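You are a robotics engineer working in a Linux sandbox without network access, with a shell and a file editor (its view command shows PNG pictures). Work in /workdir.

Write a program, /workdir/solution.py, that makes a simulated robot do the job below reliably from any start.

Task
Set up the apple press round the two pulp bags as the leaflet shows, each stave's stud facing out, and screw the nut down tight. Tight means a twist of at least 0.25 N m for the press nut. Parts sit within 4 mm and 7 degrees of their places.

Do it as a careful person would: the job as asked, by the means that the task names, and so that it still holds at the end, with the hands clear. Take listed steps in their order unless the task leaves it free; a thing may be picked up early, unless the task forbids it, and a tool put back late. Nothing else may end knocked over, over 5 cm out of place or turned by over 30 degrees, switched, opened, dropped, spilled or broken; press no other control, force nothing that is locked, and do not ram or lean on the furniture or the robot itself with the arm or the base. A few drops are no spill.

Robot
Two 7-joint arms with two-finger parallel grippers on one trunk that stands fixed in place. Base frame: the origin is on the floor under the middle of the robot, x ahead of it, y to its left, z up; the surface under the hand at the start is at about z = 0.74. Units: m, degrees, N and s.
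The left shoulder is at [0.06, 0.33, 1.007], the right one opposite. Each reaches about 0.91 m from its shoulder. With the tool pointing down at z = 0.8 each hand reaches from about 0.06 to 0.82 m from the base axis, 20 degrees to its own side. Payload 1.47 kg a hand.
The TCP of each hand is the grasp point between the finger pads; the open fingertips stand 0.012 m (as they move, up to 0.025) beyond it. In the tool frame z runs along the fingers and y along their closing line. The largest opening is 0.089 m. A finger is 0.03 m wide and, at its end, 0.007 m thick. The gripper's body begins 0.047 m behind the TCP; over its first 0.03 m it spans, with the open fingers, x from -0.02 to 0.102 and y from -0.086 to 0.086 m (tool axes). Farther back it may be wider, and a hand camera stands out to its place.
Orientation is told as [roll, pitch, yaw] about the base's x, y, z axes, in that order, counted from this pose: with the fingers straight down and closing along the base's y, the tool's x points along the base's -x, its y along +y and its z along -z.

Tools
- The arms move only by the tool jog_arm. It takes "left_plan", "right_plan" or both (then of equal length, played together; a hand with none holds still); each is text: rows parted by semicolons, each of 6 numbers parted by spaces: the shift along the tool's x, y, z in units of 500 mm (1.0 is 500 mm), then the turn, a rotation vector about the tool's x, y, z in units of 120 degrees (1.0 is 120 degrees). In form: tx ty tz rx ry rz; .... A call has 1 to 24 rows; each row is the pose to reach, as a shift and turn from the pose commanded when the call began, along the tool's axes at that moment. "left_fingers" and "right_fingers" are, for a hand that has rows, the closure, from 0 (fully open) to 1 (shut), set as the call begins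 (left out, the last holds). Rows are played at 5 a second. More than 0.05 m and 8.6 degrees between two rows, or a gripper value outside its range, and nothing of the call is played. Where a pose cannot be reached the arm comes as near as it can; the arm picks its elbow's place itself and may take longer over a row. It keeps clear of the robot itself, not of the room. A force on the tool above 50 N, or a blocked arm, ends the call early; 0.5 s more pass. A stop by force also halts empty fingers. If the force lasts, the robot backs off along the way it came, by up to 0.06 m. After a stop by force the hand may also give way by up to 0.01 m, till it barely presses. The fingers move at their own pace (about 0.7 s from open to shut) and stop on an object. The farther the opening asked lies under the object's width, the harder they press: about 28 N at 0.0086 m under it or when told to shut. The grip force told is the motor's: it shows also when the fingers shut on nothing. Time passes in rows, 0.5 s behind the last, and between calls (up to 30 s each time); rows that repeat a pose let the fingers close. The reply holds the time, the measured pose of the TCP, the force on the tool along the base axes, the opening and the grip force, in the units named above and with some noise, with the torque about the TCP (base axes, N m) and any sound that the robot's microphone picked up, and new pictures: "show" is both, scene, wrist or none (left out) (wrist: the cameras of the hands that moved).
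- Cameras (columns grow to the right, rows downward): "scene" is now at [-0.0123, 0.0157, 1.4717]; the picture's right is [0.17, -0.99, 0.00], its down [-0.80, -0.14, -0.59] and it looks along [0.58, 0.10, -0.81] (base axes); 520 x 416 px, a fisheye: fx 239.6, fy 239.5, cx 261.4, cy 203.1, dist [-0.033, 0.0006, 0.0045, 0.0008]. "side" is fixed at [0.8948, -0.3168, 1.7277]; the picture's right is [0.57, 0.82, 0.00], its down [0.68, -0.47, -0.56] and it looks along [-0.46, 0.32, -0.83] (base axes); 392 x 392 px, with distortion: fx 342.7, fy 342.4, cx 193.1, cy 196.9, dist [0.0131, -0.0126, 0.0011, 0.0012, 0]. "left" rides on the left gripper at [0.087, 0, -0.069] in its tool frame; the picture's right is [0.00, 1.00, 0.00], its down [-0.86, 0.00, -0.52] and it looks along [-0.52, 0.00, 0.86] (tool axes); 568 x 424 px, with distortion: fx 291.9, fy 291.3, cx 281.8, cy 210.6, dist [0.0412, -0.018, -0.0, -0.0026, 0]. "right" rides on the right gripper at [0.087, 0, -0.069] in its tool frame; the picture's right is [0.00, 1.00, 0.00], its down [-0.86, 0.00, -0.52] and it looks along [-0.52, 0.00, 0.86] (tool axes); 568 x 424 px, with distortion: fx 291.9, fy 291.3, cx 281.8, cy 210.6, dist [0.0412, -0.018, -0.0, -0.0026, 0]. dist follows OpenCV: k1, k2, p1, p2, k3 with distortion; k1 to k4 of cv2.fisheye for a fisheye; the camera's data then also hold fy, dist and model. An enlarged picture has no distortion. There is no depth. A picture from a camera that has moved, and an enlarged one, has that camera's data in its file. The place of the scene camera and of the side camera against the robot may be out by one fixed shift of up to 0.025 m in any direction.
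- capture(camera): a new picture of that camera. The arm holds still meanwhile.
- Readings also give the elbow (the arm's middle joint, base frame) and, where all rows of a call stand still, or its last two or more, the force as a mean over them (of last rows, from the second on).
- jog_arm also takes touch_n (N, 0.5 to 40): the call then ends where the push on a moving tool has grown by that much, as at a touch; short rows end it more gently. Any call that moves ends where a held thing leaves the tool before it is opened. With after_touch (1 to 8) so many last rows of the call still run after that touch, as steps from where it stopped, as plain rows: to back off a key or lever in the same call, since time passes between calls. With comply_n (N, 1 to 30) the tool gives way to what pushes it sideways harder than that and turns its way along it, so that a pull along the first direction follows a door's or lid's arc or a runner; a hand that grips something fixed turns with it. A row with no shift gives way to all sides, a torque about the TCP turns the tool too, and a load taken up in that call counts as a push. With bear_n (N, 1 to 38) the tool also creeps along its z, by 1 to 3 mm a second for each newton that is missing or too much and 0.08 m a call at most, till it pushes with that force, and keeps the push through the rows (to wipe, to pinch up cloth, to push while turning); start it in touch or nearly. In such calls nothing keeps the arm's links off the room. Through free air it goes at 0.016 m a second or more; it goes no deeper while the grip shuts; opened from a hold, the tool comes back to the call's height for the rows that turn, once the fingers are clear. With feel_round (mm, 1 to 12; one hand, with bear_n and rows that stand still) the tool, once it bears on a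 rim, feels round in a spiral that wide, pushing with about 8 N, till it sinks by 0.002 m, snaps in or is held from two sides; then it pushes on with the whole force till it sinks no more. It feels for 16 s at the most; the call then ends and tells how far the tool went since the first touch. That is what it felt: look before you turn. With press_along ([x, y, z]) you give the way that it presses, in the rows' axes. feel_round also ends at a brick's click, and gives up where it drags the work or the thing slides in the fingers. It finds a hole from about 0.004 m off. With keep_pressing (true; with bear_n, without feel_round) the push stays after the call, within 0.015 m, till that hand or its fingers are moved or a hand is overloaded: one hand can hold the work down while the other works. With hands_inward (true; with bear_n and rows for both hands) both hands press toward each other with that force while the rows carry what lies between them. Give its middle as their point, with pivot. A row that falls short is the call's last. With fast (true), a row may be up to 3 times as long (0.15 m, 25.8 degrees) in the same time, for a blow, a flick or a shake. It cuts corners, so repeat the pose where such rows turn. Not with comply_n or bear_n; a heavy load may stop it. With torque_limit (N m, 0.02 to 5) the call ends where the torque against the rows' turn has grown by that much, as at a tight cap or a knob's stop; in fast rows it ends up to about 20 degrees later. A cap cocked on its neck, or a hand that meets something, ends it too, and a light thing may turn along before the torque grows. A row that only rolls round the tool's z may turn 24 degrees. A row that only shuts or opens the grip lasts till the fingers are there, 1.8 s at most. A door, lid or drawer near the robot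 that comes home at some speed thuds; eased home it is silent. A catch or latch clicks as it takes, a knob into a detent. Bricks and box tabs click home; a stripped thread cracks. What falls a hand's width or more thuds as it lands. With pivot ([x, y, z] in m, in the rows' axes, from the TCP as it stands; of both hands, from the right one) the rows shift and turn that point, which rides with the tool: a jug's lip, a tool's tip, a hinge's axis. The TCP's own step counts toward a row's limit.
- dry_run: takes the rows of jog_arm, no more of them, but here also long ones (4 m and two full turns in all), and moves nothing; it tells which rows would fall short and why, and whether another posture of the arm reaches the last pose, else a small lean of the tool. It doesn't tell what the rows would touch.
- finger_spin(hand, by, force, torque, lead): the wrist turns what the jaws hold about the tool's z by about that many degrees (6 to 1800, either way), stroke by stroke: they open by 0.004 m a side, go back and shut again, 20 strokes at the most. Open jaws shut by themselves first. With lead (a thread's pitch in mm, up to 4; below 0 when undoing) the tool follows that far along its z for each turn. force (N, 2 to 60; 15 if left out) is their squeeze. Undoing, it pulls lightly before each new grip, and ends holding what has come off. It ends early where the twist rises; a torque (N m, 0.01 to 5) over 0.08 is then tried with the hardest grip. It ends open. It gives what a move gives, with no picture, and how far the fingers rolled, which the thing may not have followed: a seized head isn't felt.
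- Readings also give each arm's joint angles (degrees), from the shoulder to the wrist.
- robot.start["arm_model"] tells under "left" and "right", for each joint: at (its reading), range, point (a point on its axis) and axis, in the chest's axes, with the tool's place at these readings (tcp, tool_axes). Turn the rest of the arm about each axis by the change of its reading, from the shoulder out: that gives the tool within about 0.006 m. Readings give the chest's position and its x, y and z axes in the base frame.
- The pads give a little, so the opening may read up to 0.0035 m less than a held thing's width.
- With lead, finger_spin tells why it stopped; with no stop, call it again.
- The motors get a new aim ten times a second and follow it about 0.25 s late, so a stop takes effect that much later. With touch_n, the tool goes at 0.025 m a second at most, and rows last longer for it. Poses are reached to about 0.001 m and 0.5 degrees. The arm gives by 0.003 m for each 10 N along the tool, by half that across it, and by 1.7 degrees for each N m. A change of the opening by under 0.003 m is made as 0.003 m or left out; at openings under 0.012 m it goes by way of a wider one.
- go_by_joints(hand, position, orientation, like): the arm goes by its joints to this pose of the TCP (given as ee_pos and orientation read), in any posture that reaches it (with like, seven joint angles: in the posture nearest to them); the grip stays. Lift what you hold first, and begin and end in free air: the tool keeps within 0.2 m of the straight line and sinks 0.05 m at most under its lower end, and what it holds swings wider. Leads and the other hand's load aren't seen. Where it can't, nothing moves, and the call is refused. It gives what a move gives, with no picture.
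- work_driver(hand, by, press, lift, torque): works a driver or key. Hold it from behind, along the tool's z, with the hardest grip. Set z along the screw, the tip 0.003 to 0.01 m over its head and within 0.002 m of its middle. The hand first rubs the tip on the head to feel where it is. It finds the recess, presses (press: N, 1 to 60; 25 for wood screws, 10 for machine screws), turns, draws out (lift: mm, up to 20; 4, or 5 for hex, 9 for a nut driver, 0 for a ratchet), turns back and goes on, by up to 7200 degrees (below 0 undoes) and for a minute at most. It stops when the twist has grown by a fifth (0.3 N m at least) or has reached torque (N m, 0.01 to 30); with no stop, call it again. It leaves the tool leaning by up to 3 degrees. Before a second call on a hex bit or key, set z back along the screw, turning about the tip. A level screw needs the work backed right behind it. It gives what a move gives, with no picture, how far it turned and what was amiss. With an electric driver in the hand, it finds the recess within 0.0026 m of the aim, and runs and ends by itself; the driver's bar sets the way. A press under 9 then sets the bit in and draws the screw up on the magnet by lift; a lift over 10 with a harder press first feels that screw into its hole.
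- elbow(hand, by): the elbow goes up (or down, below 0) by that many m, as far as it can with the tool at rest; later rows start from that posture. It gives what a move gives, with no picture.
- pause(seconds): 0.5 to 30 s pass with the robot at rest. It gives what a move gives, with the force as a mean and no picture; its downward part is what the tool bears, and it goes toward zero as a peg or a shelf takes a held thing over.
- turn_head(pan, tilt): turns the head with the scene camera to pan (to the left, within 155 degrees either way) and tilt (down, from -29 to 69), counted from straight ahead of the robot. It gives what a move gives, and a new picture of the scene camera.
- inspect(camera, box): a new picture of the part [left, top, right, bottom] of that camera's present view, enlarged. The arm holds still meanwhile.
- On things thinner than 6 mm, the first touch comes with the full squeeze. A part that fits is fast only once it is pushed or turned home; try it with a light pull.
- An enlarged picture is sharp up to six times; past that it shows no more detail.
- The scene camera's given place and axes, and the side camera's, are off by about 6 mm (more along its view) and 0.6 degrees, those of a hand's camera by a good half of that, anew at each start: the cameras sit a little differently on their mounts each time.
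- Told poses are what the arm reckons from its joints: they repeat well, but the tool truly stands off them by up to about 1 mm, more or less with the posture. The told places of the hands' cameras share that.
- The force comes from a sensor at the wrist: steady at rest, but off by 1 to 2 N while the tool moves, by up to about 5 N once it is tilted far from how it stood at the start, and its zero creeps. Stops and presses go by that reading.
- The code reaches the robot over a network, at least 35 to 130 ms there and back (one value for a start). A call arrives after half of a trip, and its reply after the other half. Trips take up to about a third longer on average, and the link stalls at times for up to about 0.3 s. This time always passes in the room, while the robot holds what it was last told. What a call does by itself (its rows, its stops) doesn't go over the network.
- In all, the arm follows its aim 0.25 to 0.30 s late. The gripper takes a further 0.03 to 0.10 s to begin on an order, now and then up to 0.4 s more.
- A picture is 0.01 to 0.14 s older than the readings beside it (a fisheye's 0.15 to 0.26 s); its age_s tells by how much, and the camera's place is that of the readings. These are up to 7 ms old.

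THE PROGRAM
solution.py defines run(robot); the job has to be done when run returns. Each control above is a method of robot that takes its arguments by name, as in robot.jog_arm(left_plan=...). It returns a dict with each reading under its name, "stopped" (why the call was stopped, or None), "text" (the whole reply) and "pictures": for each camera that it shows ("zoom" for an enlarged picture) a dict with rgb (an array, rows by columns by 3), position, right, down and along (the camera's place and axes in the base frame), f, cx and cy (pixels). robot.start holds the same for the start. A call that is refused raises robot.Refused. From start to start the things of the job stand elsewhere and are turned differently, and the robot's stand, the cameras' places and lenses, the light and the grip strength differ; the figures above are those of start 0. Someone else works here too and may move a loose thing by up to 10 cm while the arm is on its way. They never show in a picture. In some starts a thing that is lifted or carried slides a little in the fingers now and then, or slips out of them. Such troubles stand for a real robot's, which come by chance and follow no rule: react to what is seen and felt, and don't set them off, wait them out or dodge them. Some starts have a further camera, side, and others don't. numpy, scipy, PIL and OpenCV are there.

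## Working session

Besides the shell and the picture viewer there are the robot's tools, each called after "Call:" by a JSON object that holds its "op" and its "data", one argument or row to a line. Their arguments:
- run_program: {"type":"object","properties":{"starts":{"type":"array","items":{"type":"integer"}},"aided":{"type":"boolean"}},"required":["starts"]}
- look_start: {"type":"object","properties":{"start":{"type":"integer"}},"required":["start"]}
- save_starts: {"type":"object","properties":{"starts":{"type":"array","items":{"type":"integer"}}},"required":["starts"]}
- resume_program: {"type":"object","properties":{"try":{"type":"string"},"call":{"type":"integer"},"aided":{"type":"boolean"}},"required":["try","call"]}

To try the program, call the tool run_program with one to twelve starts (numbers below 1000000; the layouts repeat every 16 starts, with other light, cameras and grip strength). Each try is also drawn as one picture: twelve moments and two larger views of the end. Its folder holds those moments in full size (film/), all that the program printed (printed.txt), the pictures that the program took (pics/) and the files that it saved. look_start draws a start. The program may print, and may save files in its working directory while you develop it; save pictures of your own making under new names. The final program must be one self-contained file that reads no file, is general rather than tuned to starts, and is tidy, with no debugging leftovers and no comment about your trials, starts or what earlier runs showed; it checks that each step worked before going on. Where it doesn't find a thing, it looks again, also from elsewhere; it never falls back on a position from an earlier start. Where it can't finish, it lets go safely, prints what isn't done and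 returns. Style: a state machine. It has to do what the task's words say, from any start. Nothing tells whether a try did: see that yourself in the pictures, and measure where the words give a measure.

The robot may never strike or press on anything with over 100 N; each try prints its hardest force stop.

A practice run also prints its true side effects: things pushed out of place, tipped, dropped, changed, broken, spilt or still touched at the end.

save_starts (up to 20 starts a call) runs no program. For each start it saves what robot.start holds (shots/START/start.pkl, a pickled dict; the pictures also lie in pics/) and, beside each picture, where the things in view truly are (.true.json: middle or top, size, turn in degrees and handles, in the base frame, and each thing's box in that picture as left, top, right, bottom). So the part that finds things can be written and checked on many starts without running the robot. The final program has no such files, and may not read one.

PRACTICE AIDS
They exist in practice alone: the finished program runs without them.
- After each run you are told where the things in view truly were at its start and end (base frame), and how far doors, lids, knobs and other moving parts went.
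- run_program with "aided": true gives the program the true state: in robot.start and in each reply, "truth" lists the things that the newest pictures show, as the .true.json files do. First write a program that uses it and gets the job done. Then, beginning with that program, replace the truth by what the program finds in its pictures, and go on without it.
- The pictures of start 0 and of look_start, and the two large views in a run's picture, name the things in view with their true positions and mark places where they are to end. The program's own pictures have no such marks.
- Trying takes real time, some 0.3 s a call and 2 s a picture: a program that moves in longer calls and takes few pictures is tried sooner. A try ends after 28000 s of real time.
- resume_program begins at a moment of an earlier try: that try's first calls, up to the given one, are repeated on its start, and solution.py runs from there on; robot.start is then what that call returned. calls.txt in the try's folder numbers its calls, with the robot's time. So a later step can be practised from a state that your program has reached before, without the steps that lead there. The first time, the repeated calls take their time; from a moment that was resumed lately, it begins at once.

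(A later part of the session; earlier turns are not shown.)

```bash
cd /workdir && cat dev/build.py && cat dev/ed.py && cat src/a_geometry.py src/b_models.py
```

```text
"""build.py [final] [exp.py] [resume=RUN:CALL[:state]]: joins src parts into solution.py"""
import sys,glob,pickle,base64
parts=sorted(glob.glob('/workdir/src/[a-y]_*.py'))
parts+=['/workdir/src/z_run.py'] if 'final' in sys.argv else ['/workdir/dev/dev_run.py']+[a for a in sys.argv[1:] if a.endswith('.py')]
s=''.join(open(f).read() for f in parts)
for a in sys.argv[1:]:
    if a.startswith('resume='):
        run,n,*name=a[7:].split(':')
        snaps=pickle.load(open(glob.glob(f'/workdir/runs/{run}*/trace.pkl')[0],'rb'))['snaps']
        snap=[x for x in snaps if x[0]==int(n)]
        snap=([x for x in snap if name and x[1]==name[0]] or snap)[0]
        snap=(snap[0],name[0] if name else snap[1],snap[2]); print('resume at',snap[:2])
        s=s.replace('RESUME = None','RESUME = %r'%base64.b85encode(pickle.dumps(snap)))
compile(s,'solution.py','exec')
open('/workdir/solution.py','w').write(s); print(len(s.splitlines()),'lines')
def sub(f,a,b,n=1):
    s=open(f).read(); assert s.count(a)==n,(f,a,s.count(a)); open(f,'w').write(s.replace(a,b))
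def between(f,a,b,new):
    s=open(f).read(); i=s.index(a); j=s.index(b,i); open(f,'w').write(s[:i]+new+s[j:])
GEO,MOD,VIEW,SEARCH,K,B,A,P,J=['/workdir/src/'+n+'.py' for n in 'a_geometry b_models c_views d_search e_kinds f_bench g_arms h_plans i_job'.split()]
D,M='/workdir/dev/dev_run.py','/workdir/dev/mock.py'
"""Sets up the apple press: bags, ten staves, hoop, half plates, bridge, washer and nut.

Parts are found by colour in the hand cameras' pictures and measured by fitting the edges of their
models. Lying staves are passed from hand to hand to stand them up. Lengths are in metres, angles
in degrees unless named otherwise, and poses are 4 x 4 matrices in the base frame.
"""
import collections
import contextlib
import enum
import functools
import itertools

import cv2
import numpy as np
from scipy import ndimage
from scipy.spatial import ConvexHull
from scipy.spatial.transform import Rotation

MM = 0.001
X, Y, Z = np.eye(3)
TABLE = 0.74
EVEN_STEPS = 1.2207440846 ** -np.arange(1, 4)


# ---------------------------------------------------------------- poses

def turn(axis, degrees):
    """Pose that turns about an axis through the origin."""
    return pose(Rotation.from_rotvec(np.radians(degrees) * np.asarray(axis, float)).as_matrix())


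def pose(axes=np.eye(3), origin=(0, 0, 0)):
    T = np.eye(4)
    T[:3, :3], T[:3, 3] = axes, origin
    return T


def shift(*by):
    return pose(origin=np.ravel(by))


def frame(origin, y, z):
    """Pose with the given z axis and a y axis as near to y as can be."""
    z = unit(z)
    x = unit(np.cross(y, z))
    return pose(np.column_stack([x, np.cross(z, x), z]), origin)


def twist(x):
    """Pose from a shift and a rotation vector in radians."""
    return pose(Rotation.from_rotvec(x[3:]).as_matrix(), x[:3])


def untwist(T):
    return np.concatenate([T[:3, 3], Rotation.from_matrix(T[:3, :3]).as_rotvec()])


def inverse(T):
    return pose(T[:3, :3].T, -T[:3, :3].T @ T[:3, 3])


def place(T, points):
    return np.asarray(points) @ T[:3, :3].T + T[:3, 3]


def unit(v):
    v = np.asarray(v, float)
    return v / np.maximum(np.linalg.norm(v, axis=-1, keepdims=True), 1e-12)


def apart(A, B):
    """Distance and angle between two poses."""
    x = untwist(inverse(A) @ B)
    return np.linalg.norm(x[:3]), np.degrees(np.linalg.norm(x[3:]))


def heading(T):
    return np.degrees(np.arctan2(T[1, 0], T[0, 0]))


def raised(T, by):
    return shift(0, 0, by) @ T


def backed(tool, by):
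    return tool @ shift(0, 0, -by)


def on_table(x, y, yaw, height=0.0):
    return shift(x, y, TABLE + height) @ turn(Z, yaw)


# ---------------------------------------------------------------- shapes (given in millimetres)

def rectangle(x0, x1, y0, y1):
    return np.array([(x0, y0), (x1, y0), (x1, y1), (x0, y1)], float)


def circle(radius, corners=32, first=0.0):
    a = np.radians(first + np.arange(corners) * 360 / corners)
    return radius * np.column_stack([np.cos(a), np.sin(a)])


def level(outline, z):
    return np.column_stack([outline, np.full(len(outline), z)])


def prism(outline, z0, z1):
    return np.vstack([level(outline, z0), level(outline, z1)])


def box(x0, x1, y0, y1, z0, z1):
    return prism(rectangle(x0, x1, y0, y1), z0, z1)


def ring(inner, outer, z0, z1, pieces):
    """A ring as convex pieces."""
    a, b = circle(inner, pieces), circle(outer, pieces)
    return [prism(np.array([a[k - 1], b[k - 1], b[k], a[k]]), z0, z1) for k in range(pieces)]


def spaced(a, b, step):
    """Points evenly spread inside a line."""
    n = max(1, round(np.linalg.norm(b - a) / step))
    return a + (np.arange(n)[:, None] + 0.5) / n * (b - a)


def hull_edges(corners):
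    """The edges of a convex solid: both ends, and the normals of the two faces that meet."""
    hull = ConvexHull(corners)
    for i, (triangle, beside) in enumerate(zip(hull.simplices, hull.neighbors)):
        for k, j in enumerate(beside):
            n, m = hull.equations[i, :3], hull.equations[j, :3]
            if i < j and n @ m < 0.9999:
                yield corners[triangle[k - 1]], corners[triangle[k - 2]], n, m


def rim_edges(outline, z, hole=False):
    """The edges round a level top face, or round a hole in it."""
    corners = level(outline, z)
    for a, b in zip(corners, np.roll(corners, -1, 0)):
        yield a, b, Z, unit(np.cross(b - a, Z)) * (-1 if hole else 1)


class Solids:
    """A union of convex solids, held as their faces' planes."""

    def __init__(self, pieces):
        self.pieces = [np.asarray(p) * MM for p in pieces]
        self.corners = np.vstack(self.pieces)
        self.low, self.high = self.corners.min(0), self.corners.max(0)
        self.middle = (self.low + self.high) / 2
        self.radius = np.linalg.norm(self.corners - self.middle, axis=1).max()
        planes = [np.unique(ConvexHull(p).equations.round(6) + 0.0, axis=0) for p in self.pieces]
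        self.planes = np.vstack(planes)
        self.first = np.cumsum([0] + [len(p) for p in planes[:-1]])

    def distance(self, points):
        """How far points lie outside, at the least; below zero inside."""
        d = points @ self.planes[:, :3].T + self.planes[:, 3]
        return np.maximum.reduceat(d, self.first, axis=-1).min(-1)

    def hides(self, eye, points, shrink=0.4 * MM):
        """Which points the solids hide from the eye."""
        at_eye = self.planes[:, :3] @ eye + self.planes[:, 3] + shrink
        rate = (points - eye) @ self.planes[:, :3].T
        t = -at_eye / np.where(abs(rate) < 1e-12, 1e-12, rate)
        enter = np.maximum.reduceat(np.where(rate <= -1e-12, t, 0), self.first, axis=1)
        leave = np.minimum.reduceat(np.where(rate > -1e-12, t, 1), self.first, axis=1)
        return (np.maximum(enter, 0) < np.minimum(leave, 1)).any(1)

    def skin(self):
        """Points on the solids' edges and corners."""
        lines = [spaced(a, b, 5 * MM) for p in self.pieces for a, b, _, _ in hull_edges(p)]
        return np.vstack([self.corners] + lines)

    def scatter(self, count, beyond=0.0):
        """Points spread evenly through the solids' bounding box."""
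        shares = (0.5 + np.arange(count)[:, None] * EVEN_STEPS) % 1
        return self.low - beyond + shares * (self.high - self.low + 2 * beyond)

    def core(self):
        """Some points inside the solids."""
        points = self.scatter(5000)
        return points[self.distance(points) < -0.5 * MM][:48]

    def nearest(self, points, within):
        """The least distance of any of the points, where it is under `within`."""
        near = ((points > self.low - within) & (points < self.high + within)).all(1)
        return min(within, self.distance(points[near]).min()) if near.any() else within


class Shape(Solids):
    """A part's solids, with points along the edges that a picture can show."""

    def __init__(self, pieces, edges, step=4.0):
        super().__init__(pieces)
        rows = [(p * MM, unit(b - a), n, m) for a, b, n, m in edges for p in spaced(a, b, step)]
        self.points, self.tangents, self.normals, self.others = map(np.array, zip(*rows))
        self.sharp = (self.normals * self.others).sum(1) < 0.5


def gap(solids, T, others, within):
    """The room between solids at the pose T and other (solids, pose) pairs, up to `within`."""
    middle, back = place(T, solids.middle), inverse(T)
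    for other, U in others:
        if np.linalg.norm(place(U, other.middle) - middle) < solids.radius + other.radius + within:
            across = back @ U
            corners = place(across, other.corners)
            if (corners.max(0) > solids.low - within).all() and (corners.min(0) < solids.high + within).all():
                within = solids.nearest(place(across, other.skin), within)
                within = other.nearest(place(inverse(across), solids.skin), within)
    return within


def turned(points, degrees):
    """Points turned about the z axis."""
    n = points.shape[1]
    return points @ turn(Z, degrees)[:n, :n].T


def segment(flat, depth, half_chord, corners=11):
    """Outline of the piece of a disc that lies beyond x = flat."""
    radius = (half_chord ** 2 + depth ** 2) / (2 * depth)
    a = np.linspace(-1, 1, corners) * np.arcsin(half_chord / radius)
    return radius * np.column_stack([np.cos(a), np.sin(a)]) + [flat + depth - radius, 0]


def rounded(x, y, radius):
    """Outline of a rectangle with round corners."""
    quarter = circle(radius, 12)[:4] + [x - radius, y - radius]
    return np.vstack([quarter, quarter[::-1] * [-1, 1], -quarter, quarter[::-1] * [1, -1]])


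def joined(*lists):
    return [item for items in lists for item in items]


def plain(*pieces, also=(), step=4.0):
    """A shape that shows all the edges of its pieces."""
    return Shape(pieces, joined(*map(hull_edges, pieces), also), step)


# The press stands on the table with its spout towards -x. The other parts have z up as they are
# to sit on it, and the spindle as their z axis; a stave has its stud towards x and z.
SOCKET_ANGLES = 18 + 36 * np.arange(10)
SOCKET_RADIUS, SOCKET_MOUTH, PRESS_FLOOR, SPINDLE_TOP = 62 * MM, 52 * MM, 36 * MM, 208 * MM
STAVE_HALF, STUD = 56 * MM, np.array([8, 0, 26]) * MM


def press_shape():
    corner = 1 / np.cos(np.radians(18))
    edges = joined(
        *[rim_edges(turned(rectangle(56.7, 67.4, -15.3, 15.3), a), 52, hole=True) for a in SOCKET_ANGLES],
        rim_edges(circle(71.2 * corner, 10), 52), rim_edges(circle(53.3 * corner, 10), 52, hole=True),
        rim_edges(circle(102.3, 48), 54), rim_edges(circle(98.1, 48), 54, hole=True),
        list(rim_edges(rectangle(-48, 48, -6, 6), 44))[::2], rim_edges(circle(4.1, 12), 208))
    spindle = np.vstack([prism(circle(7, 12), 30, 203), level(circle(4.1, 12), 208)])
    feet = [prism(circle(12, 6) + spot, 0, 30) for spot in rectangle(-57, 57, -57, 57)]
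    return Shape([spindle, prism(circle(102, 24), 29, 36), box(-127, -100, -15, 15, 30, 47), *feet,
                  *ring(99, 102.3, 36, 54, 24), *ring(53.3 * corner, 71.2 * corner, 36, 52, 10)], edges)


def stave_shape():
    board = np.vstack([box(-5, 5, -15, 15, -53, 53), box(-3.5, 3.5, -13.5, 13.5, -56, 56)])
    stud = prism(circle(3.5, 8), 5, 11)[:, [2, 0, 1]] + [0, 0, 26]
    return Shape([board, stud], hull_edges(board), 3), Solids([board])


def hoop_shape():
    ears = [box(-9, 9, 73, 100.5, 2, 13), box(-9, 9, -100.5, -73, 2, 13)]
    edges = joined(rim_edges(circle(73.6, 96), 15.1), rim_edges(circle(70, 96), 15.1, hole=True),
                   [(a, b, -n, -m) for a, b, n, m in rim_edges(circle(73.6, 96), 0, hole=True)],
                   [(a, b, -n, -m) for a, b, n, m in rim_edges(circle(70.6, 96), 0)], *map(hull_edges, ears))
    return Shape(ring(70.6, 73.6, 0, 15.1, 24) + ears, edges)


def tray_shape():
    outer, inner = rounded(83, 70, 16), rounded(79, 66, 12)
    wall = [prism(np.array([inner[k - 1], outer[k - 1], outer[k], inner[k]]), 0, 13.5) for k in range(16)]
    return Shape([prism(outer, 0, 4), *wall], rim_edges(rounded(81, 68, 16), 13.5))


def leaflet_shape():
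    """A sheet that leans back on its stand."""
    sheet = np.array([(0, -211, 4), (0, 211, 4), (152, 211, 275), (152, -211, 275)])
    edges = [(a, b, unit([-271, 0, 152]), unit((a + b) / 2 - sheet.mean(0)))
             for a, b in zip(sheet, np.roll(sheet, -1, 0))]
    return Shape([np.vstack([sheet, level(rectangle(0, 190, -211, 211), 0)])], edges, 8)


PRESS, (STAVE, BOARD), HOOP, TRAY = press_shape(), stave_shape(), hoop_shape(), tray_shape()
SPOUT = plain(box(-126, -112, -12, 12, 32, 44))
BAG = plain(np.vstack([prism(segment(11, 37, 46.5), 0, 80), level(segment(11, 39, 49.5), 40)]))
PLATE = plain(prism(segment(9, 45, 53.2), 0, 12), box(19, 41, -34, 34, 12, 42), step=3)
BRIDGE = plain(box(-20, 20, -50, 50, 0, 24), also=rim_edges(circle(8, 16), 24, hole=True), step=3)
WASHER = plain(prism(circle(18, 32), 0, 10), also=rim_edges(circle(7.6, 16), 10, hole=True))
NUT = plain(prism(circle(15, 24), 0, 20.5), *(box(-4.6, 4.6, y * 13, y * 28.2, 6.2, 24.6) for y in (1, -1)),
            also=rim_edges(circle(7.4, 16), 20.5, hole=True), step=3)
RACK = plain(box(-14, 14, -125, 125, 8, 28), box(-24, 24, -125, 125, 0, 8), also=joined(
    *[rim_edges(rectangle(-5.5, 5.5, y - 19, y + 19), 28, hole=True) for y in range(-96, 97, 48)]))
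LEAFLET = leaflet_shape()


# ---------------------------------------------------------------- the gripper, in the tool frame

FULL_OPENING = 88.9 * MM


def fingertip(opening):
    """How far the fingertips stand beyond the TCP; the fingers swing on links."""
    return np.sqrt((55 * MM) ** 2 - (opening / 2 - 9 * MM) ** 2) - 30 * MM


def finger_pieces(millimetres):
    y, tip = millimetres / 2, fingertip(millimetres * MM) / MM
    bend = [np.interp(millimetres, (0, 17, 41, 89), at) for at in ((54, 62, 71, 87), (-39, -41, -46, -66))]
    links = np.array([(y + 14, tip - 40), bend, (50, bend[1] - 20), (12, -50), (y + 2, tip - 39)])
    one = [box(-15, 15, y, y + 6.7, tip - 39, tip), box(-9, 9, y + 6, y + 14, tip - 45, tip - 9),
           prism(links, -9, 9)[:, [2, 0, 1]]]
    return one + [piece * [1, -1, 1] for piece in one]


@functools.cache
def fingers(millimetres):
    return Solids(finger_pieces(millimetres))


@functools.cache
def gripper(millimetres):
    body = np.vstack([box(-20, 24, -52, 52, -60, -47), box(-37, 37, -45, 45, -150, -140)])
    camera = np.vstack([box(75, 110, -13, 13, -100, -65), box(30, 40, -6, 6, -128, -115)])
    return Solids(finger_pieces(millimetres) + [body, camera, box(-55, -25, -17, 17, -120, -80),
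                                                prism(circle(52, 8), -290, -150)])


def whole_mm(length):
    return int(round(length / MM))


def fingertip_shape():
    """The open fingertips' outline as the hand's own camera sees it."""
    ends = [((-15.1, 44.9, -22), (-15.1, 44.9, 7)), ((-11, 44.9, 11), (11, 44.9, 11)),
            ((15.3, 47.4, 10.2), (15.3, 51.1, 10.2)), ((15.3, 52.15, -2), (15.3, 52.15, 7.2))]
    edges = [(*np.multiply(pair, [1, side, 1]), X, Z) for pair in ends for side in (1, -1)]
    return Shape(finger_pieces(89), edges, 2.5)


FINGERTIPS = fingertip_shape()
```

```bash
cd /workdir && cat src/c_views.py src/d_search.py src/e_kinds.py
```

```text
# ---------------------------------------------------------------- pictures and edge fitting

class Camera:
    """A hand camera: where it sits on the tool, and how it shows colours."""

    def __init__(self, picture, tool):
        axes = np.column_stack([picture['right'], picture['down'], picture['along']])
        self.mount = self.told = inverse(tool) @ pose(Rotation.from_matrix(axes).as_matrix(), picture['position'])
        self.f, self.centre = picture['f'], np.array([picture['cx'], picture['cy']])
        self.size = np.array(picture['rgb'].shape[1::-1])
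        self.table_tone = None

    def learn_colours(self, views):
        self.table_tone = table_tone(views)
        colours.cache_clear()

    def aimed(self, eye, target, yaw, above=6):
        """Tool pose that shows the target a little above the picture's middle, turned by yaw."""
        along, up = unit(np.subtract(target, eye)), turn(Z, yaw)[:3, 1] + 0.01 * Z
        return frame(eye, np.cross(along, up), along) @ turn(X, -above) @ inverse(self.mount)

    def window(self, tool, target, radius):
        """The part of the picture that holds a ball round the target."""
        x = place(inverse(tool @ self.mount), target)
        half = np.clip(radius / x[2] * self.f / self.size[1], 1 / 12, 1 / 2) * self.size
        middle = np.clip(x[:2] / x[2] * self.f + self.centre, half, self.size - half)
        return np.concatenate([middle - half, middle + half]).round().astype(int).tolist()


class View:
    """One picture without distortion, with the state of the hand that took it."""

    def __init__(self, picture, camera, tool, opening):
        self.camera, self.tool, self.opening = camera, tool, opening
        self.f, self.centre = picture['f'], np.array([picture['cx'], picture['cy']])
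        self.rgb = picture['rgb']
        self.size = np.array(self.rgb.shape[1::-1])
        self.lens = np.array([[self.f, 0, self.centre[0]], [0, self.f, self.centre[1]], [0, 0, 1]])
        if 'dist' in picture:
            given = self.lens.copy()
            given[1, 1] = picture['fy']
            maps = cv2.initUndistortRectifyMap(given, np.asarray(picture['dist']), None, self.lens,
                                               self.size.tolist(), cv2.CV_32FC1)
            self.rgb = cv2.remap(self.rgb, *maps, cv2.INTER_CUBIC, borderMode=cv2.BORDER_REPLICATE)

    def smooth(self):
        return cv2.GaussianBlur(self.rgb.astype(np.float32), (0, 0), 0.6)

    @property
    def pose(self):
        return self.tool @ self.camera.mount

    def project(self, points):
        """Pixels and depths of points in the base frame."""
        q = place(inverse(self.pose), points)
        return q[..., :2] / np.maximum(q[..., 2:], 1e-3) * self.f + self.centre, q[..., 2]

    def frames(self, points, border):
        pixels, depth = self.project(points)
        return (depth > 0.02) & (pixels > border).all(-1) & (pixels < self.size - 1 - border).all(-1)

    def shows(self, points, border=3, blockers=()):
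        """Which points are in the picture, and not behind the own fingers or a blocker."""
        seen, eye = self.frames(points, border), self.pose[:3, 3]
        for solids, T in [(fingers(whole_mm(self.opening)), self.tool), *blockers]:
            rays, to_middle = unit(points - eye), place(T, solids.middle) - eye
            near = seen & (np.linalg.norm(np.cross(rays, to_middle), axis=-1) < solids.radius)
            if near.any():
                seen[near] = ~solids.hides(place(inverse(T), eye), place(inverse(T), points[near]))
        return seen


def sample(image, pixels):
    pixels = pixels.astype(np.float32)
    return cv2.remap(image, pixels[..., 0], pixels[..., 1], cv2.INTER_LINEAR,
                     borderMode=cv2.BORDER_REPLICATE)


def find_edges(view, pixels, along, reach):
    """For each pixel, the offset across `along` to the best edge within reach, and its contrast."""
    step = max(0.5, reach / 10)
    offsets = step * np.arange(-np.ceil(reach / step) - 2, np.ceil(reach / step) + 3)
    across = along[:, ::-1] * [-1, 1]
    line = pixels[:, None] + offsets[:, None] * across[:, None]
    colour = sum(sample(view.smooth, line + s * along[:, None]) for s in (-1.5, 0, 1.5)) / 3
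    change = colour[:, 2:] - colour[:, :-2]
    grey = change.mean(2, keepdims=True)
    slope = np.sqrt(grey[..., 0] ** 2 + 3 * ((change - grey) ** 2).sum(2))
    slope /= colour.mean((1, 2))[:, None] + 25
    before, peak, after = slope[:, :-2], slope[:, 1:-1], slope[:, 2:]
    offsets = offsets[2:-2]
    merit = np.sqrt(peak) * (peak >= before) * (peak > after) * np.exp(-0.8 * (offsets / reach) ** 2)
    i, k = np.arange(len(pixels)), merit.argmax(1)
    bend = np.minimum(before[i, k] - 2 * peak[i, k] + after[i, k], -1e-9)
    offset = offsets[k] + step * np.clip((before[i, k] - after[i, k]) / (2 * bend), -0.5, 0.5)
    return offset, peak[i, k] * (merit[i, k] > 0)


def visible_edges(shape, T, view, blockers):
    """Which of the shape's edge points a view should show."""
    eye = place(inverse(T), view.pose[:3, 3])
    sight = unit(eye - shape.points)
    one, other = (sight * shape.normals).sum(1), (sight * shape.others).sum(1)
    seen = (np.maximum(one, other) > 0.12) & (shape.sharp | (np.minimum(one, other) < 0.15))
    seen &= abs((sight * shape.tangents).sum(1)) < 0.93
    if seen.any():
        seen[seen] = ~shape.hides(eye, shape.points[seen])
        seen[seen] = view.shows(place(T, shape.points[seen]), 5, blockers)
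    return seen


class Match:
    """How the edges in one view lie against a shape's edges, as weighted linear equations.

    `rows @ x = gaps` asks for the twist x of the shape, in its own frame, that closes the gaps.
    """

    def __init__(self, shape, T, view, reach, seen):
        points, tangents = shape.points[seen], shape.tangents[seen]
        pixels, depth = view.project(place(T, points))
        along = unit(view.project(place(T, points + 0.1 * MM * tangents))[0] - pixels)
        pixel = np.median(depth) / view.f
        reach = max(reach, 1.5 * pixel)
        offset, contrast = find_edges(view, pixels, along, reach / pixel)
        across = along[:, ::-1] * [-1, 1]
        slant = (across * (pixels - view.centre)).sum(1) / view.f
        normal = np.column_stack([across, -slant]) @ (inverse(T) @ view.pose)[:3, :3].T
        self.rows = np.hstack([normal, np.cross(points, normal)])
        self.gaps, self.directions = offset * depth / view.f, abs(tangents).argmax(1)
        clear = np.clip((contrast - 0.02) / 0.06, 0, 1)
        self.scale = max(0.5 * pixel, 0.3 * reach)
        self.trust = clear / (1.5 * pixel + 0.4 * MM) ** 2
        self.agreement = clear * np.exp(-0.5 * (self.gaps / (0.6 * pixel + 0.3 * MM)) ** 2)


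def solve_matches(matches, maps, spread, towards):
    """Robust least squares for unknowns x with a prior; `maps` give each match's twist from x."""
    rows = np.vstack([m.rows @ A for m, A in zip(matches, maps)])
    gaps, trust = (np.concatenate([getattr(m, k) for m in matches]) for k in ('gaps', 'trust'))
    scale = np.concatenate([np.full(len(m.gaps), m.scale) for m in matches])
    prior, x = spread ** -2.0, np.zeros(len(spread))
    for widen in (2.0, 1.4, 1.0, 1.0):
        weight = trust / (1 + ((rows @ x - gaps) / (widen * scale)) ** 2) ** 2
        information = rows.T @ (rows * weight[:, None]) + np.diag(prior)
        x = np.linalg.solve(information, rows.T @ (weight * gaps) + prior * towards)
    return x


def spread(x, y, z, about_x, about_y, about_z):
    """How far a pose may be out along and about its own axes (millimetres, degrees)."""
    return np.concatenate([np.array([x, y, z]) * MM, np.radians([about_x, about_y, about_z])]) + 1e-6


class Fit:
    """A shape's pose fitted to the edges in some views.

    `due` counts the edge points to be seen along each of the shape's axes, and `found` those that were.
    `cover` is for the share of the shape that has the right colour. The `allowed` spread is along the
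    shape's own axes, or else along the bench's. Each view may be shifted by some `play`, as its arm stands off.
    """

    def __init__(self, shape, guess, views, allowed, reaches=(4, 2.5, 1.5, 1), blockers=(), play=0.5, own=True):
        self.pose, self.cover, self.found, self.due = guess, 0.0, np.zeros(3), np.zeros(3)
        slips, axes = np.zeros((len(views), 3)), adjoint(np.eye(4) if own else pose(guess[:3, :3].T))
        for k, reach in enumerate([*reaches, reaches[-1]]):
            if k in (0, len(reaches) - 1):
                seen = [visible_edges(shape, self.pose, view, blockers) for view in views]
            used = [i for i in range(len(views)) if seen[i].sum() > 3]
            if not used:
                return
            matches = [Match(shape, self.pose @ shift(slips[i]), views[i], reach * MM, seen[i]) for i in used]
            maps = np.tile(axes @ np.eye(6, 6 + slips.size), (len(used), 1, 1))
            for A, i in zip(maps, used):
                A[:3, 6 + 3 * i:9 + 3 * i] = np.eye(3)
            spreads = np.concatenate([allowed, np.full(slips.size, play * MM)])
            towards = np.concatenate([untwist(inverse(self.pose) @ guess) @ axes, -slips.ravel()])
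            x = solve_matches(matches, maps, spreads, towards)
            self.pose = self.pose @ twist(axes @ x[:6])
            slips += x[6:].reshape(-1, 3)
        for match in matches:
            self.found += np.bincount(match.directions, match.agreement, 3)
            self.due += np.bincount(match.directions, minlength=3)

    @property
    def count(self):
        return self.due.sum()

    @property
    def quality(self):
        return self.found.sum() / (self.count + 8)

    @property
    def merit(self):
        return self.quality + self.cover

    def convinces(self, quality):
        return self.quality > quality and self.cover > (0.2 if self.quality > quality + 0.1 else 0.4)


def favouring(fit, others, bonus):
    """The best fit, where the others have to beat the first by a bonus."""
    return max([fit, *others], key=lambda other: other.merit + bonus * (other is fit))


def adjoint(T):
    """Matrix that takes a twist in the frame T to the frame that T is given in."""
    A = np.kron(np.eye(2), T[:3, :3])
    A[:3, 3:] = np.cross(T[:3, 3], T[:3, :3].T).T
    return A


def press_fit(guess, view, blockers=()):
    """The press as one view shows it. Its edges run close together, so this starts from all round the guess."""
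    fits = []
    for by in level(np.vstack([(0, 0), circle(4, 6), circle(8, 12)]), 0) * MM:
        fits.append(Fit(PRESS, shift(by) @ guess, [view], spread(2, 2, 0.5, 0.01, 0.01, 1), (2.5, 2, 1.5, 1), blockers))
        if fits[-1].quality > 0.7:
            break
    return max(fits, key=lambda fit: fit.quality)


def calibrate(press, views):
    """Fits the cameras' mounts by the open fingers, and then together with the press's pose."""
    cameras = list(dict.fromkeys(view.camera for view in views))
    spreads = np.concatenate([spread(10, 10, 0.3, 0.02, 0.02, 5),
                              np.tile(spread(4, 4, 4, 0.4, 0.4, 0.4), len(cameras)),
                              np.tile(spread(0.5, 0.5, 0.5, 0.05, 0.05, 0.05), len(views))])
    press = guess = on_table(*press[:2, 3], heading(press))
    state = np.zeros((len(spreads) // 6, 6))
    mounts, slips = state[1:1 + len(cameras)], state[1 + len(cameras):]
    for camera in cameras:
        camera.mount = camera.told
    for step, reach in enumerate((8, 6, 4, 3, 2, 1.5, 1.5, 1, 1, 1, 1, 1)):
        if step in (5, 9):
            slips[:] = [untwist(inverse(press) @ press_fit(press, view).pose) for view in views]
        matches, maps = [], []
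        for i, view in enumerate(views):
            shown = [(FINGERTIPS, view.tool, []), (PRESS, press @ twist(slips[i]), [0, 1 + len(cameras) + i])]
            for shape, T, moves in shown[:1 + (step >= 5)]:
                seen = visible_edges(shape, T, view, ()) if moves else view.frames(place(T, shape.points), 5)
                if seen.sum() > 3:
                    blocks = np.zeros((len(state), 6, 6))
                    blocks[moves], blocks[1 + cameras.index(view.camera)] = np.eye(6), -adjoint(inverse(T) @ view.pose)
                    matches.append(Match(shape, T, view, reach * MM, seen))
                    maps.append(np.hstack(blocks))
        state += solve_matches(matches, maps, spreads, -state.ravel()).reshape(-1, 6)
        press = guess @ twist(state[0])
        for camera, change in zip(cameras, mounts):
            camera.mount = camera.told @ twist(change)
    return press, np.concatenate([m.agreement for m in matches]).mean()


# ---------------------------------------------------------------- finding things by their colours

WOOD, PALE, RED, WHITE, GREY = np.eye(5, dtype=np.float32)
CELL = 4 * MM


def tones(rgb):
    """Redness, yellowness and lightness on a log scale."""
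    red, green, blue = np.moveaxis(np.log(np.maximum(rgb, 0) + 6), -1, 0)
    return np.stack([red - green, green - blue, (red + green + blue) / 3], -1)


def table_tone(views):
    """The commonest colour on the bench as these views show it."""
    spots = np.mgrid[0.3:0.7:0.01, -0.55:0.55:0.01, TABLE:TABLE + 0.5].reshape(3, -1).T
    found = np.vstack([tones(sample(v.smooth, v.project(spots[v.shows(spots)])[0][None])[0]) for v in views])
    tone = np.median(found, 0)
    for within in (0.12, 0.08):
        tone = np.median(found[np.linalg.norm((found - tone)[:, :2], axis=1) < within], 0)
    return tone.astype(np.float32)


def silhouette(view, solids, T, grow):
    mask = np.zeros(view.size[::-1], np.uint8)
    for piece in solids.pieces:
        corners, depth = view.project(place(T, piece))
        if (depth > 0.01).any():
            cv2.fillConvexPoly(mask, cv2.convexHull(corners[depth > 0.01].round().astype(np.int32)), 1)
    return cv2.dilate(mask, np.ones((2 * grow + 1,) * 2)) > 0


@functools.lru_cache(20)
def colours(view):
    """How much each pixel looks like each colour."""
    def ramp(x, start, end):
        return np.clip((x - start) / (end - start), 0, 1)
    red, yellow, light = np.moveaxis(tones(view.smooth) - view.camera.table_tone, -1, 0)
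    wood = ramp(yellow, 0.06, 0.16) * ramp(red - 0.45 * yellow, -0.16, -0.09) * ramp(red - yellow, 0.2, 0.05)
    pale = ramp(light, 0.1, 0.4) * ramp(red, 0.0, -0.07) * ramp(yellow - red, 0.02, 0.08)
    white = ramp(light, -0.3, 0.0) * ramp(red + yellow, -0.08, -0.16)
    grey = ramp(red + yellow, -0.08, -0.22) * ramp(light, 0.2, 0.0)
    return np.dstack([wood, pale, ramp(red - yellow, 0.15, 0.4), white, grey]).astype(np.float16)


def unexplained(view, colour, known):
    """A colour's share in each pixel and that pixel's weight, leaving out the fingers and known parts.

    Grey counts in thin lines only.
    """
    maps = colours(view).astype(np.float32)
    share, weight = maps @ colour, np.float32(~silhouette(view, fingers(whole_mm(view.opening)), view.tool, 4))
    if colour is GREY:
        share = cv2.morphologyEx(share, cv2.MORPH_TOPHAT, np.ones((int(view.f / 12),) * 2))
    for part in known:
        mask = silhouette(view, *part.body, 1)
        weight[mask] *= np.clip(1 - maps[mask] @ (part.kind.colour > 0), 0, 1)
    return np.dstack([share * weight, weight])


def coverage(shape, T, colour, views, blockers, alike=()):
    """The share of a shape that has its colour just inside its edges, and not from alike bodies behind it."""
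    points, found = place(T, shape.points - 2 * MM * unit(shape.normals + shape.others)), []
    for view in views:
        seen = points[view.shows(points, 3, blockers)]
        columns, rows = view.project(seen)[0].round().astype(int).T
        own = view.shows(2 * seen - view.pose[:3, 3], 3, alike)
        found += list(colours(view)[rows, columns] @ colour * own)
    return sum(found) / (len(found) + 1)


class Rest:
    """A way for a shape to lie over the origin, and the turns to try it in.

    The part of the shape that tells it best lies higher than `above` and at an x under `before`.
    """

    def __init__(self, shape, span, step, tipped=np.eye(4), height=0.0, above=0.0, before=1.0):
        middle, lowest = place(tipped, shape.middle), place(tipped, shape.corners)[:, 2].min()
        self.shape, self.pose = shape, shift(-middle[0], -middle[1], height - lowest) @ tipped
        self.yaws, self.above, self.before = np.arange(0, span, step) - span // 2, above, before

    def probes(self):
        """Some points inside the shape, and some a little outside that it seldom covers from above."""
        points = self.shape.scatter(20000, 8 * MM)
        points = points[(place(self.pose, points)[:, 2] > self.above) & (points[:, 0] < self.before)]
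        distance = self.shape.distance(points)
        inside, outside = points[distance < -0.5 * MM], points[(distance > 3 * MM) & (distance < 8 * MM)][:600]
        eyes = place(inverse(self.pose), level(circle(0.25, 8, 22), 0.45))
        covered = np.mean([self.shape.hides(eye, 2 * outside - eye) for eye in eyes], 0)
        return place(self.pose, inside[:48]), place(self.pose, outside[covered < 0.55][:64])


class Space:
    """A grid over a part of the bench that tells in what share of the views each cell has a colour."""

    def __init__(self, views, low, high, colour, known):
        self.low = np.array([*low, TABLE])
        self.size = np.ceil(np.subtract(high, low) / CELL).astype(int)
        self.maps = [(view, unexplained(view, colour, known)) for view in views]
        self.layers = {}

    def layer(self, k):
        if k not in self.layers:
            grid = np.array([[0, CELL, self.low[0]], [CELL, 0, self.low[1]], [0, 0, TABLE + k * CELL], [0, 0, 1]])
            total = sum(cv2.warpPerspective(maps, view.lens @ inverse(view.pose)[:3] @ grid, self.size[::-1].tolist(),
                                            flags=cv2.INTER_LINEAR | cv2.WARP_INVERSE_MAP) for view, maps in self.maps)
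            self.layers[k] = total[..., 0] / (total[..., 1] + 0.5)
        return self.layers[k]

    def likeness(self, inside, outside):
        """For each place on the bench, how full of the colour the inside probes are and how free the others."""
        edge = int(abs(np.vstack([inside, outside])).max() / CELL) + 2
        shares = np.zeros((2, *self.size + 2 * edge), np.float32)
        for share, points in zip(shares, (inside, outside)):
            for i, j, k in np.round(points / CELL).astype(int):
                share[edge - i:, edge - j:][:self.size[0], :self.size[1]] += self.layer(k)
            share /= len(points)
        return (shares[0] ** 2 * (1 - shares[1]))[edge:-edge, edge:-edge]

    def guesses(self, rests):
        """The likeliest places for a shape in turn, each as a list of poses with the best first."""
        stances = [turn(Z, yaw) @ rest.pose for rest in rests for yaw in rest.yaws]
        maps, best = np.empty((len(stances), *self.size), np.float16), 0
        for k, (rest, yaw) in enumerate((rest, yaw) for rest in rests for yaw in rest.yaws):
            maps[k] = likeness = self.likeness(*(turned(points, yaw) for points in rest.probes))
            best = np.maximum(best, likeness)
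        peaks = np.argwhere((best == ndimage.maximum_filter(best, 5)) & (best > 0.05))
        for peak in sorted(peaks, key=lambda peak: -best[tuple(peak)]):
            corner = np.maximum(peak - 2, 0)
            near = maps[:, corner[0]:peak[0] + 3, corner[1]:peak[1] + 3]
            poses = []
            for k in np.argsort(-near.max((1, 2)))[:12]:
                cell = corner + np.unravel_index(near[k].argmax(), near[k].shape)
                poses.append(shift(self.low + [*cell * CELL, 0]) @ stances[k])
            yield poses


def best_views(views, point, count):
    """The views that show a point largest and nearest to their middle."""
    def merit(view):
        x = place(inverse(view.pose), point)
        return view.f * x[2] / (x @ x)
    return sorted((view for view in views if view.shows(point[None])[0]), key=merit, reverse=True)[:count]


# ---------------------------------------------------------------- the kinds of things

class Grasp:
    """A way to hold a part, from where the fingertips' middle goes (millimetres, in the part's frame).

    The fingers may stop short of that by up to `short`; `cost` tells how much other grasps are preferred.
    As they shut, they turn the part by `roll` about its z axis.
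    """

    def __init__(self, tip, closing, way, width, short, cost, roll):
        self.width, self.short, self.cost, self.roll = width * MM, short * MM, cost, turn(Z, roll)
        self.pose = self.roll @ frame(np.multiply(tip, MM), closing, way) @ shift(0, 0, -fingertip(self.width))


def grasps(tip, closing, way, width, lean=0, short=0, cost=0.0, roll=0):
    """A grasp that leans about its closing line, with the hand either way round."""
    way = turn(closing, lean)[:3, :3] @ way
    return [Grasp(tip, side * closing, way, width, short, cost + abs(lean) / 60, roll) for side in (1, -1)]


def stave_grasps():
    """By the faces at the top end, as a stave is set in; the same at the bottom end; and all other ways."""
    setting, reverse = (
        joined(*[grasps((0, side * aside, end * (56 - depth)), X, -end * Z, 10, side * end * lean,
                        cost=abs(lean - 21) / 40)
                 for side in (1, -1) for lean, depth, aside in ((21, 18, 4), (28, 17, 6), (16, 16, 0), (36, 11, 6))])
        for end in (1, -1))
    for grasp in setting + reverse:
        seen_end_on = inverse(grasp.pose)[0, 3] < 0
        grasp.cost += 1.2 * seen_end_on
    flat = joined(*[grasps((face * (6.5 - abs(lean) / 5), 0, z), Y, face * X, 30, lean, 6, abs(z + 4) / 25)
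                    for face in (1, -1) for z in (-4, 4, -12, 12, -22, 22, -34, 34, -46, 46)
                    for lean in (0, 14, -14, 28, -28) if abs(z) < 40 or face * lean * z <= 0])
    on_edge = joined(*[grasps((0, edge * 8, z), X, edge * Y, 10, lean, 6, 0.3)
                       for edge in (1, -1) for z in (-4, -22, -40) for lean in (0, 25, -25)])
    steep = joined(*[grasps((0, 0, z), Y, face * X, 30, lean, 0, 0.2 + abs(z + 8) / 25)
                     for face in (1, -1) for z in (-8, -24, -40, 30) for lean in (45, -45, 65, -65)])
    askew = joined(*[grasps((face * (4 - abs(lean) / 5), 0, z), Y, face * X, 30, lean, 3, 1 + abs(z + 4) / 25, roll)
                     for face in (1, -1) for z in (-4, 14, -22, 36, -40) for lean in (0, 14, -14) for roll in (14, -14)])
    return setting, reverse, flat + on_edge + steep + askew


def bag_grasps():
    return joined(*[grasps((30, side * aside, 56), X, -Z, 38, -side * lean, cost=(aside - 24) / 10)
                    for side in (1, -1) for aside in (24, 26) for lean in (10, 22)])


def hoop_grasps():
    """By an ear, as near to the ring as can be: the hoop's weight all but turns it in the fingers."""
    return joined(*[grasps((0, side * out, 1.5 + abs(lean) / 4), X, -Z, 18, lean, 2, abs(lean) / 15)
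                    for side in (1, -1) for lean, out in ((0, 89.3), (15, 91), (-15, 91))])


def plate_grasps():
    return joined(*[grasps((x, 0, z), Y, -Z, 68, lean, cost=cost) for x, z, lean, cost in (
        (19, 27, 12, 0), (19, 30, 0, 0.3), (16, 30, 12, 0.4), (17, 31, 24, 0.4), (17, 33, -12, 0.8))])


def bridge_grasps():
    return joined(*[grasps((0, y, 7 + abs(lean) / 5), X, -Z, 40, lean, 6, abs(y) / 30)
                    for y in (0, 20, -20, 36, -36) for lean in (0, 20, -20)])


def corner_grasps(closings, width, short):
    """With the fingers' corners, the hand leaning well aside: to get a small part out from beside the press."""
    return joined(*[grasps(1.3 * Z + 15 * np.sign(lean) * place(turn(closing, lean), np.cross(Z, closing)),
                           closing, -Z, width, lean, short, 1)
                    for closing in closings for lean in (25, -25, 40, -40, 55, -55)])


def turns(step, span=360):
    return [turn(Z, a) for a in range(0, span, step)]


class Kind:
    """What all parts of one kind have in common.

    `rests` are the ways they may lie, `sure` is the quality of a fit that leaves no doubt, and
    `lookalikes` are small changes of pose that a fit may have missed. `seats` lists their places on the
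    press, each in all its turns. A part is lined up at `entry` from its seat, in its own frame, and then
    goes straight down, held by one of the `setting` grasps; on its way it is measured at the `halts`
    over the entry. `slack` is the room to leave at each open finger, and `stances` are the ways to put
    a part down. A part that stops less than `leeway` over its seat slips in by itself, and the fingers
    need no room for the last `drop` of the way. It is carried at `speed` at the most.
    """

    def __init__(self, name, shape, count, colour, rests, sure=0.6, lookalikes=(), seats=(), entry=(0, 0, 0),
                 setting=(), other=(), slack=(4.5, 3, 2), stances=(np.eye(4),), leeway=4, drop=0, halts=(0,),
                 speed=np.inf):
        self.name, self.shape, self.count, self.colour, self.rests = name, shape, count, colour, rests
        self.sure, self.lookalikes, self.seats, self.entry = sure, lookalikes, seats, np.multiply(entry, MM)
        self.setting, self.grasps, self.slack = setting, [*setting, *other], np.multiply(slack, MM)
        self.stances, self.leeway, self.drop = stances, leeway * MM, drop * MM
        self.halts, self.speed = np.multiply(halts, MM), speed


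def seats_at(height, *groups):
    return [[raised(T, height * MM) for T in group] for group in groups]


STAVE_RESTS = [Rest(BOARD, 180, 7.5, turn(Y, 90), height * MM) for height in (3, 16)] + [
    Rest(BOARD, 360, 7.5 if slope < 40 else 15, turn(Y, 90 - slope), 2 * MM) for slope in (10, 20, 32, 48, 70)] + [
    Rest(BOARD, 180, 15), Rest(BOARD, 180, 7.5, turn(X, 90))]
STAVE_ROLLS = [shift(x * MM, 0, 0) for x in (-9, 9)] + [turn(Z, a) for a in (-25, 25, 90)]
STAVE_TWINS = [np.eye(4), turn(X, 180), turn(Y, 180), turn(Z, 180)]
STAVE_TOPS, STAVE_BOTTOMS, STAVE_SIDES = stave_grasps()
HALVES = [turn(Z, 90)], [turn(Z, -90)]

BASES = Kind('press base', PRESS, 1, RED, (), lookalikes=turns(6, 36))
LEAFLETS = Kind('leaflet', LEAFLET, 1, WHITE, [Rest(LEAFLET, 90, 2, before=30 * MM)], 0.55,
                [shift(x * MM, y * MM, 0) for x in (-10, 0, 10) for y in (-45, -30, -15, 0, 15, 30, 45)])
RACKS = Kind('rack', RACK, 2, PALE + 0.6 * WOOD, [Rest(RACK, 180, 4, above=20 * MM)],
             lookalikes=[shift(0, y * MM, 0) for y in (-48, -20, -10, 10, 20, 48)]
             + [shift(x * MM, 0, 0) for x in (-16, -8, 8, 16)])
TRAYS = Kind('tray', TRAY, 1, WHITE, [Rest(TRAY, 180, 6, above=6 * MM)], 0.58,
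             [turn(Z, 90)] + [shift(*by * MM, 0) for by in circle(10, 6)])
BAGS = Kind('bag', BAG, 2, PALE + 0.8 * WOOD, [Rest(BAG, 360, 8, height=2 * MM, above=68 * MM)], 0.5,
            [shift(x * MM, 0, 0) @ T for x in (-8, 8) for T in turns(360)] + [shift(0.058, 0, 0) @ turn(Z, 180)],
            seats_at(36, *HALVES), (12, 0, 26), bag_grasps(), slack=(6, 4))
STAVES = Kind('stave', STAVE, 10, WOOD, STAVE_RESTS, 0.62,
              [shift(0, 0, z * MM) for z in (-18, -9, 9, 18)],
              seats_at(92, *[[turn(Z, a) @ shift(SOCKET_RADIUS, 0, 0)] for a in SOCKET_ANGLES]), (22, 0, 28),
              STAVE_TOPS, STAVE_BOTTOMS + STAVE_SIDES, stances=[turn(Y, a) for a in range(0, 360, 90)], leeway=11)
HOOPS = Kind('hoop', HOOP, 1, GREY, [Rest(HOOP, 180, 6)], 0.55, turns(10, 180), seats_at(123, turns(180)),
             (0, 0, 45), hoop_grasps(), leeway=8, halts=(90, 0), speed=0.06)
PLATES = Kind('half plate', PLATE, 2, WOOD, [Rest(PLATE, 360, 10)], 0.6, [shift(0.06, 0, 0) @ turn(Z, 180)],
              seats_at(116, *HALVES), (14, 0, 42), plate_grasps())
BRIDGES = Kind('bridge', BRIDGE, 1, PALE + 0.5 * WOOD, [Rest(BRIDGE, 180, 7.5)], 0.6, (),
               seats_at(158, turns(180)), (0, 0, 62), bridge_grasps())
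WASHERS = Kind('washer', WASHER, 1, WHITE, [Rest(WASHER, 1, 1)], 0.55, (), seats_at(182, turns(30)), (0, 0, 38),
               joined(*[grasps((0, 0, 1.3), T[:3, 0], -Z, 36, short=2) for T in turns(20, 180)]),
               corner_grasps([T[:3, 0] for T in turns(30, 180)], 36, 1), leeway=13, drop=6)
NUTS = Kind('nut', NUT, 1, RED, [Rest(NUT, 180, 12)], 0.55, turns(30, 180), seats_at(203, turns(30)),
            (0, 0, 17), grasps((0, 0, 4), X, -Z, 30, short=6) + grasps((0, 0, 6), Y, -Z, 58, short=4, cost=1),
            corner_grasps([X], 30, 6) + corner_grasps([Y], 58, 2))
KINDS = BASES, LEAFLETS, RACKS, BAGS, TRAYS, BRIDGES, HOOPS, WASHERS, NUTS, PLATES, STAVES

# The leaflet's steps: a kind of part, and the seats to fill with it.
STEPS = [(BAGS, (0, 1)), (STAVES, range(5)), (STAVES, range(5, 10)), (HOOPS, (0,)), (PLATES, (0, 1)),
         (BRIDGES, (0,)), (WASHERS, (0,)), (NUTS, (0,))]
```

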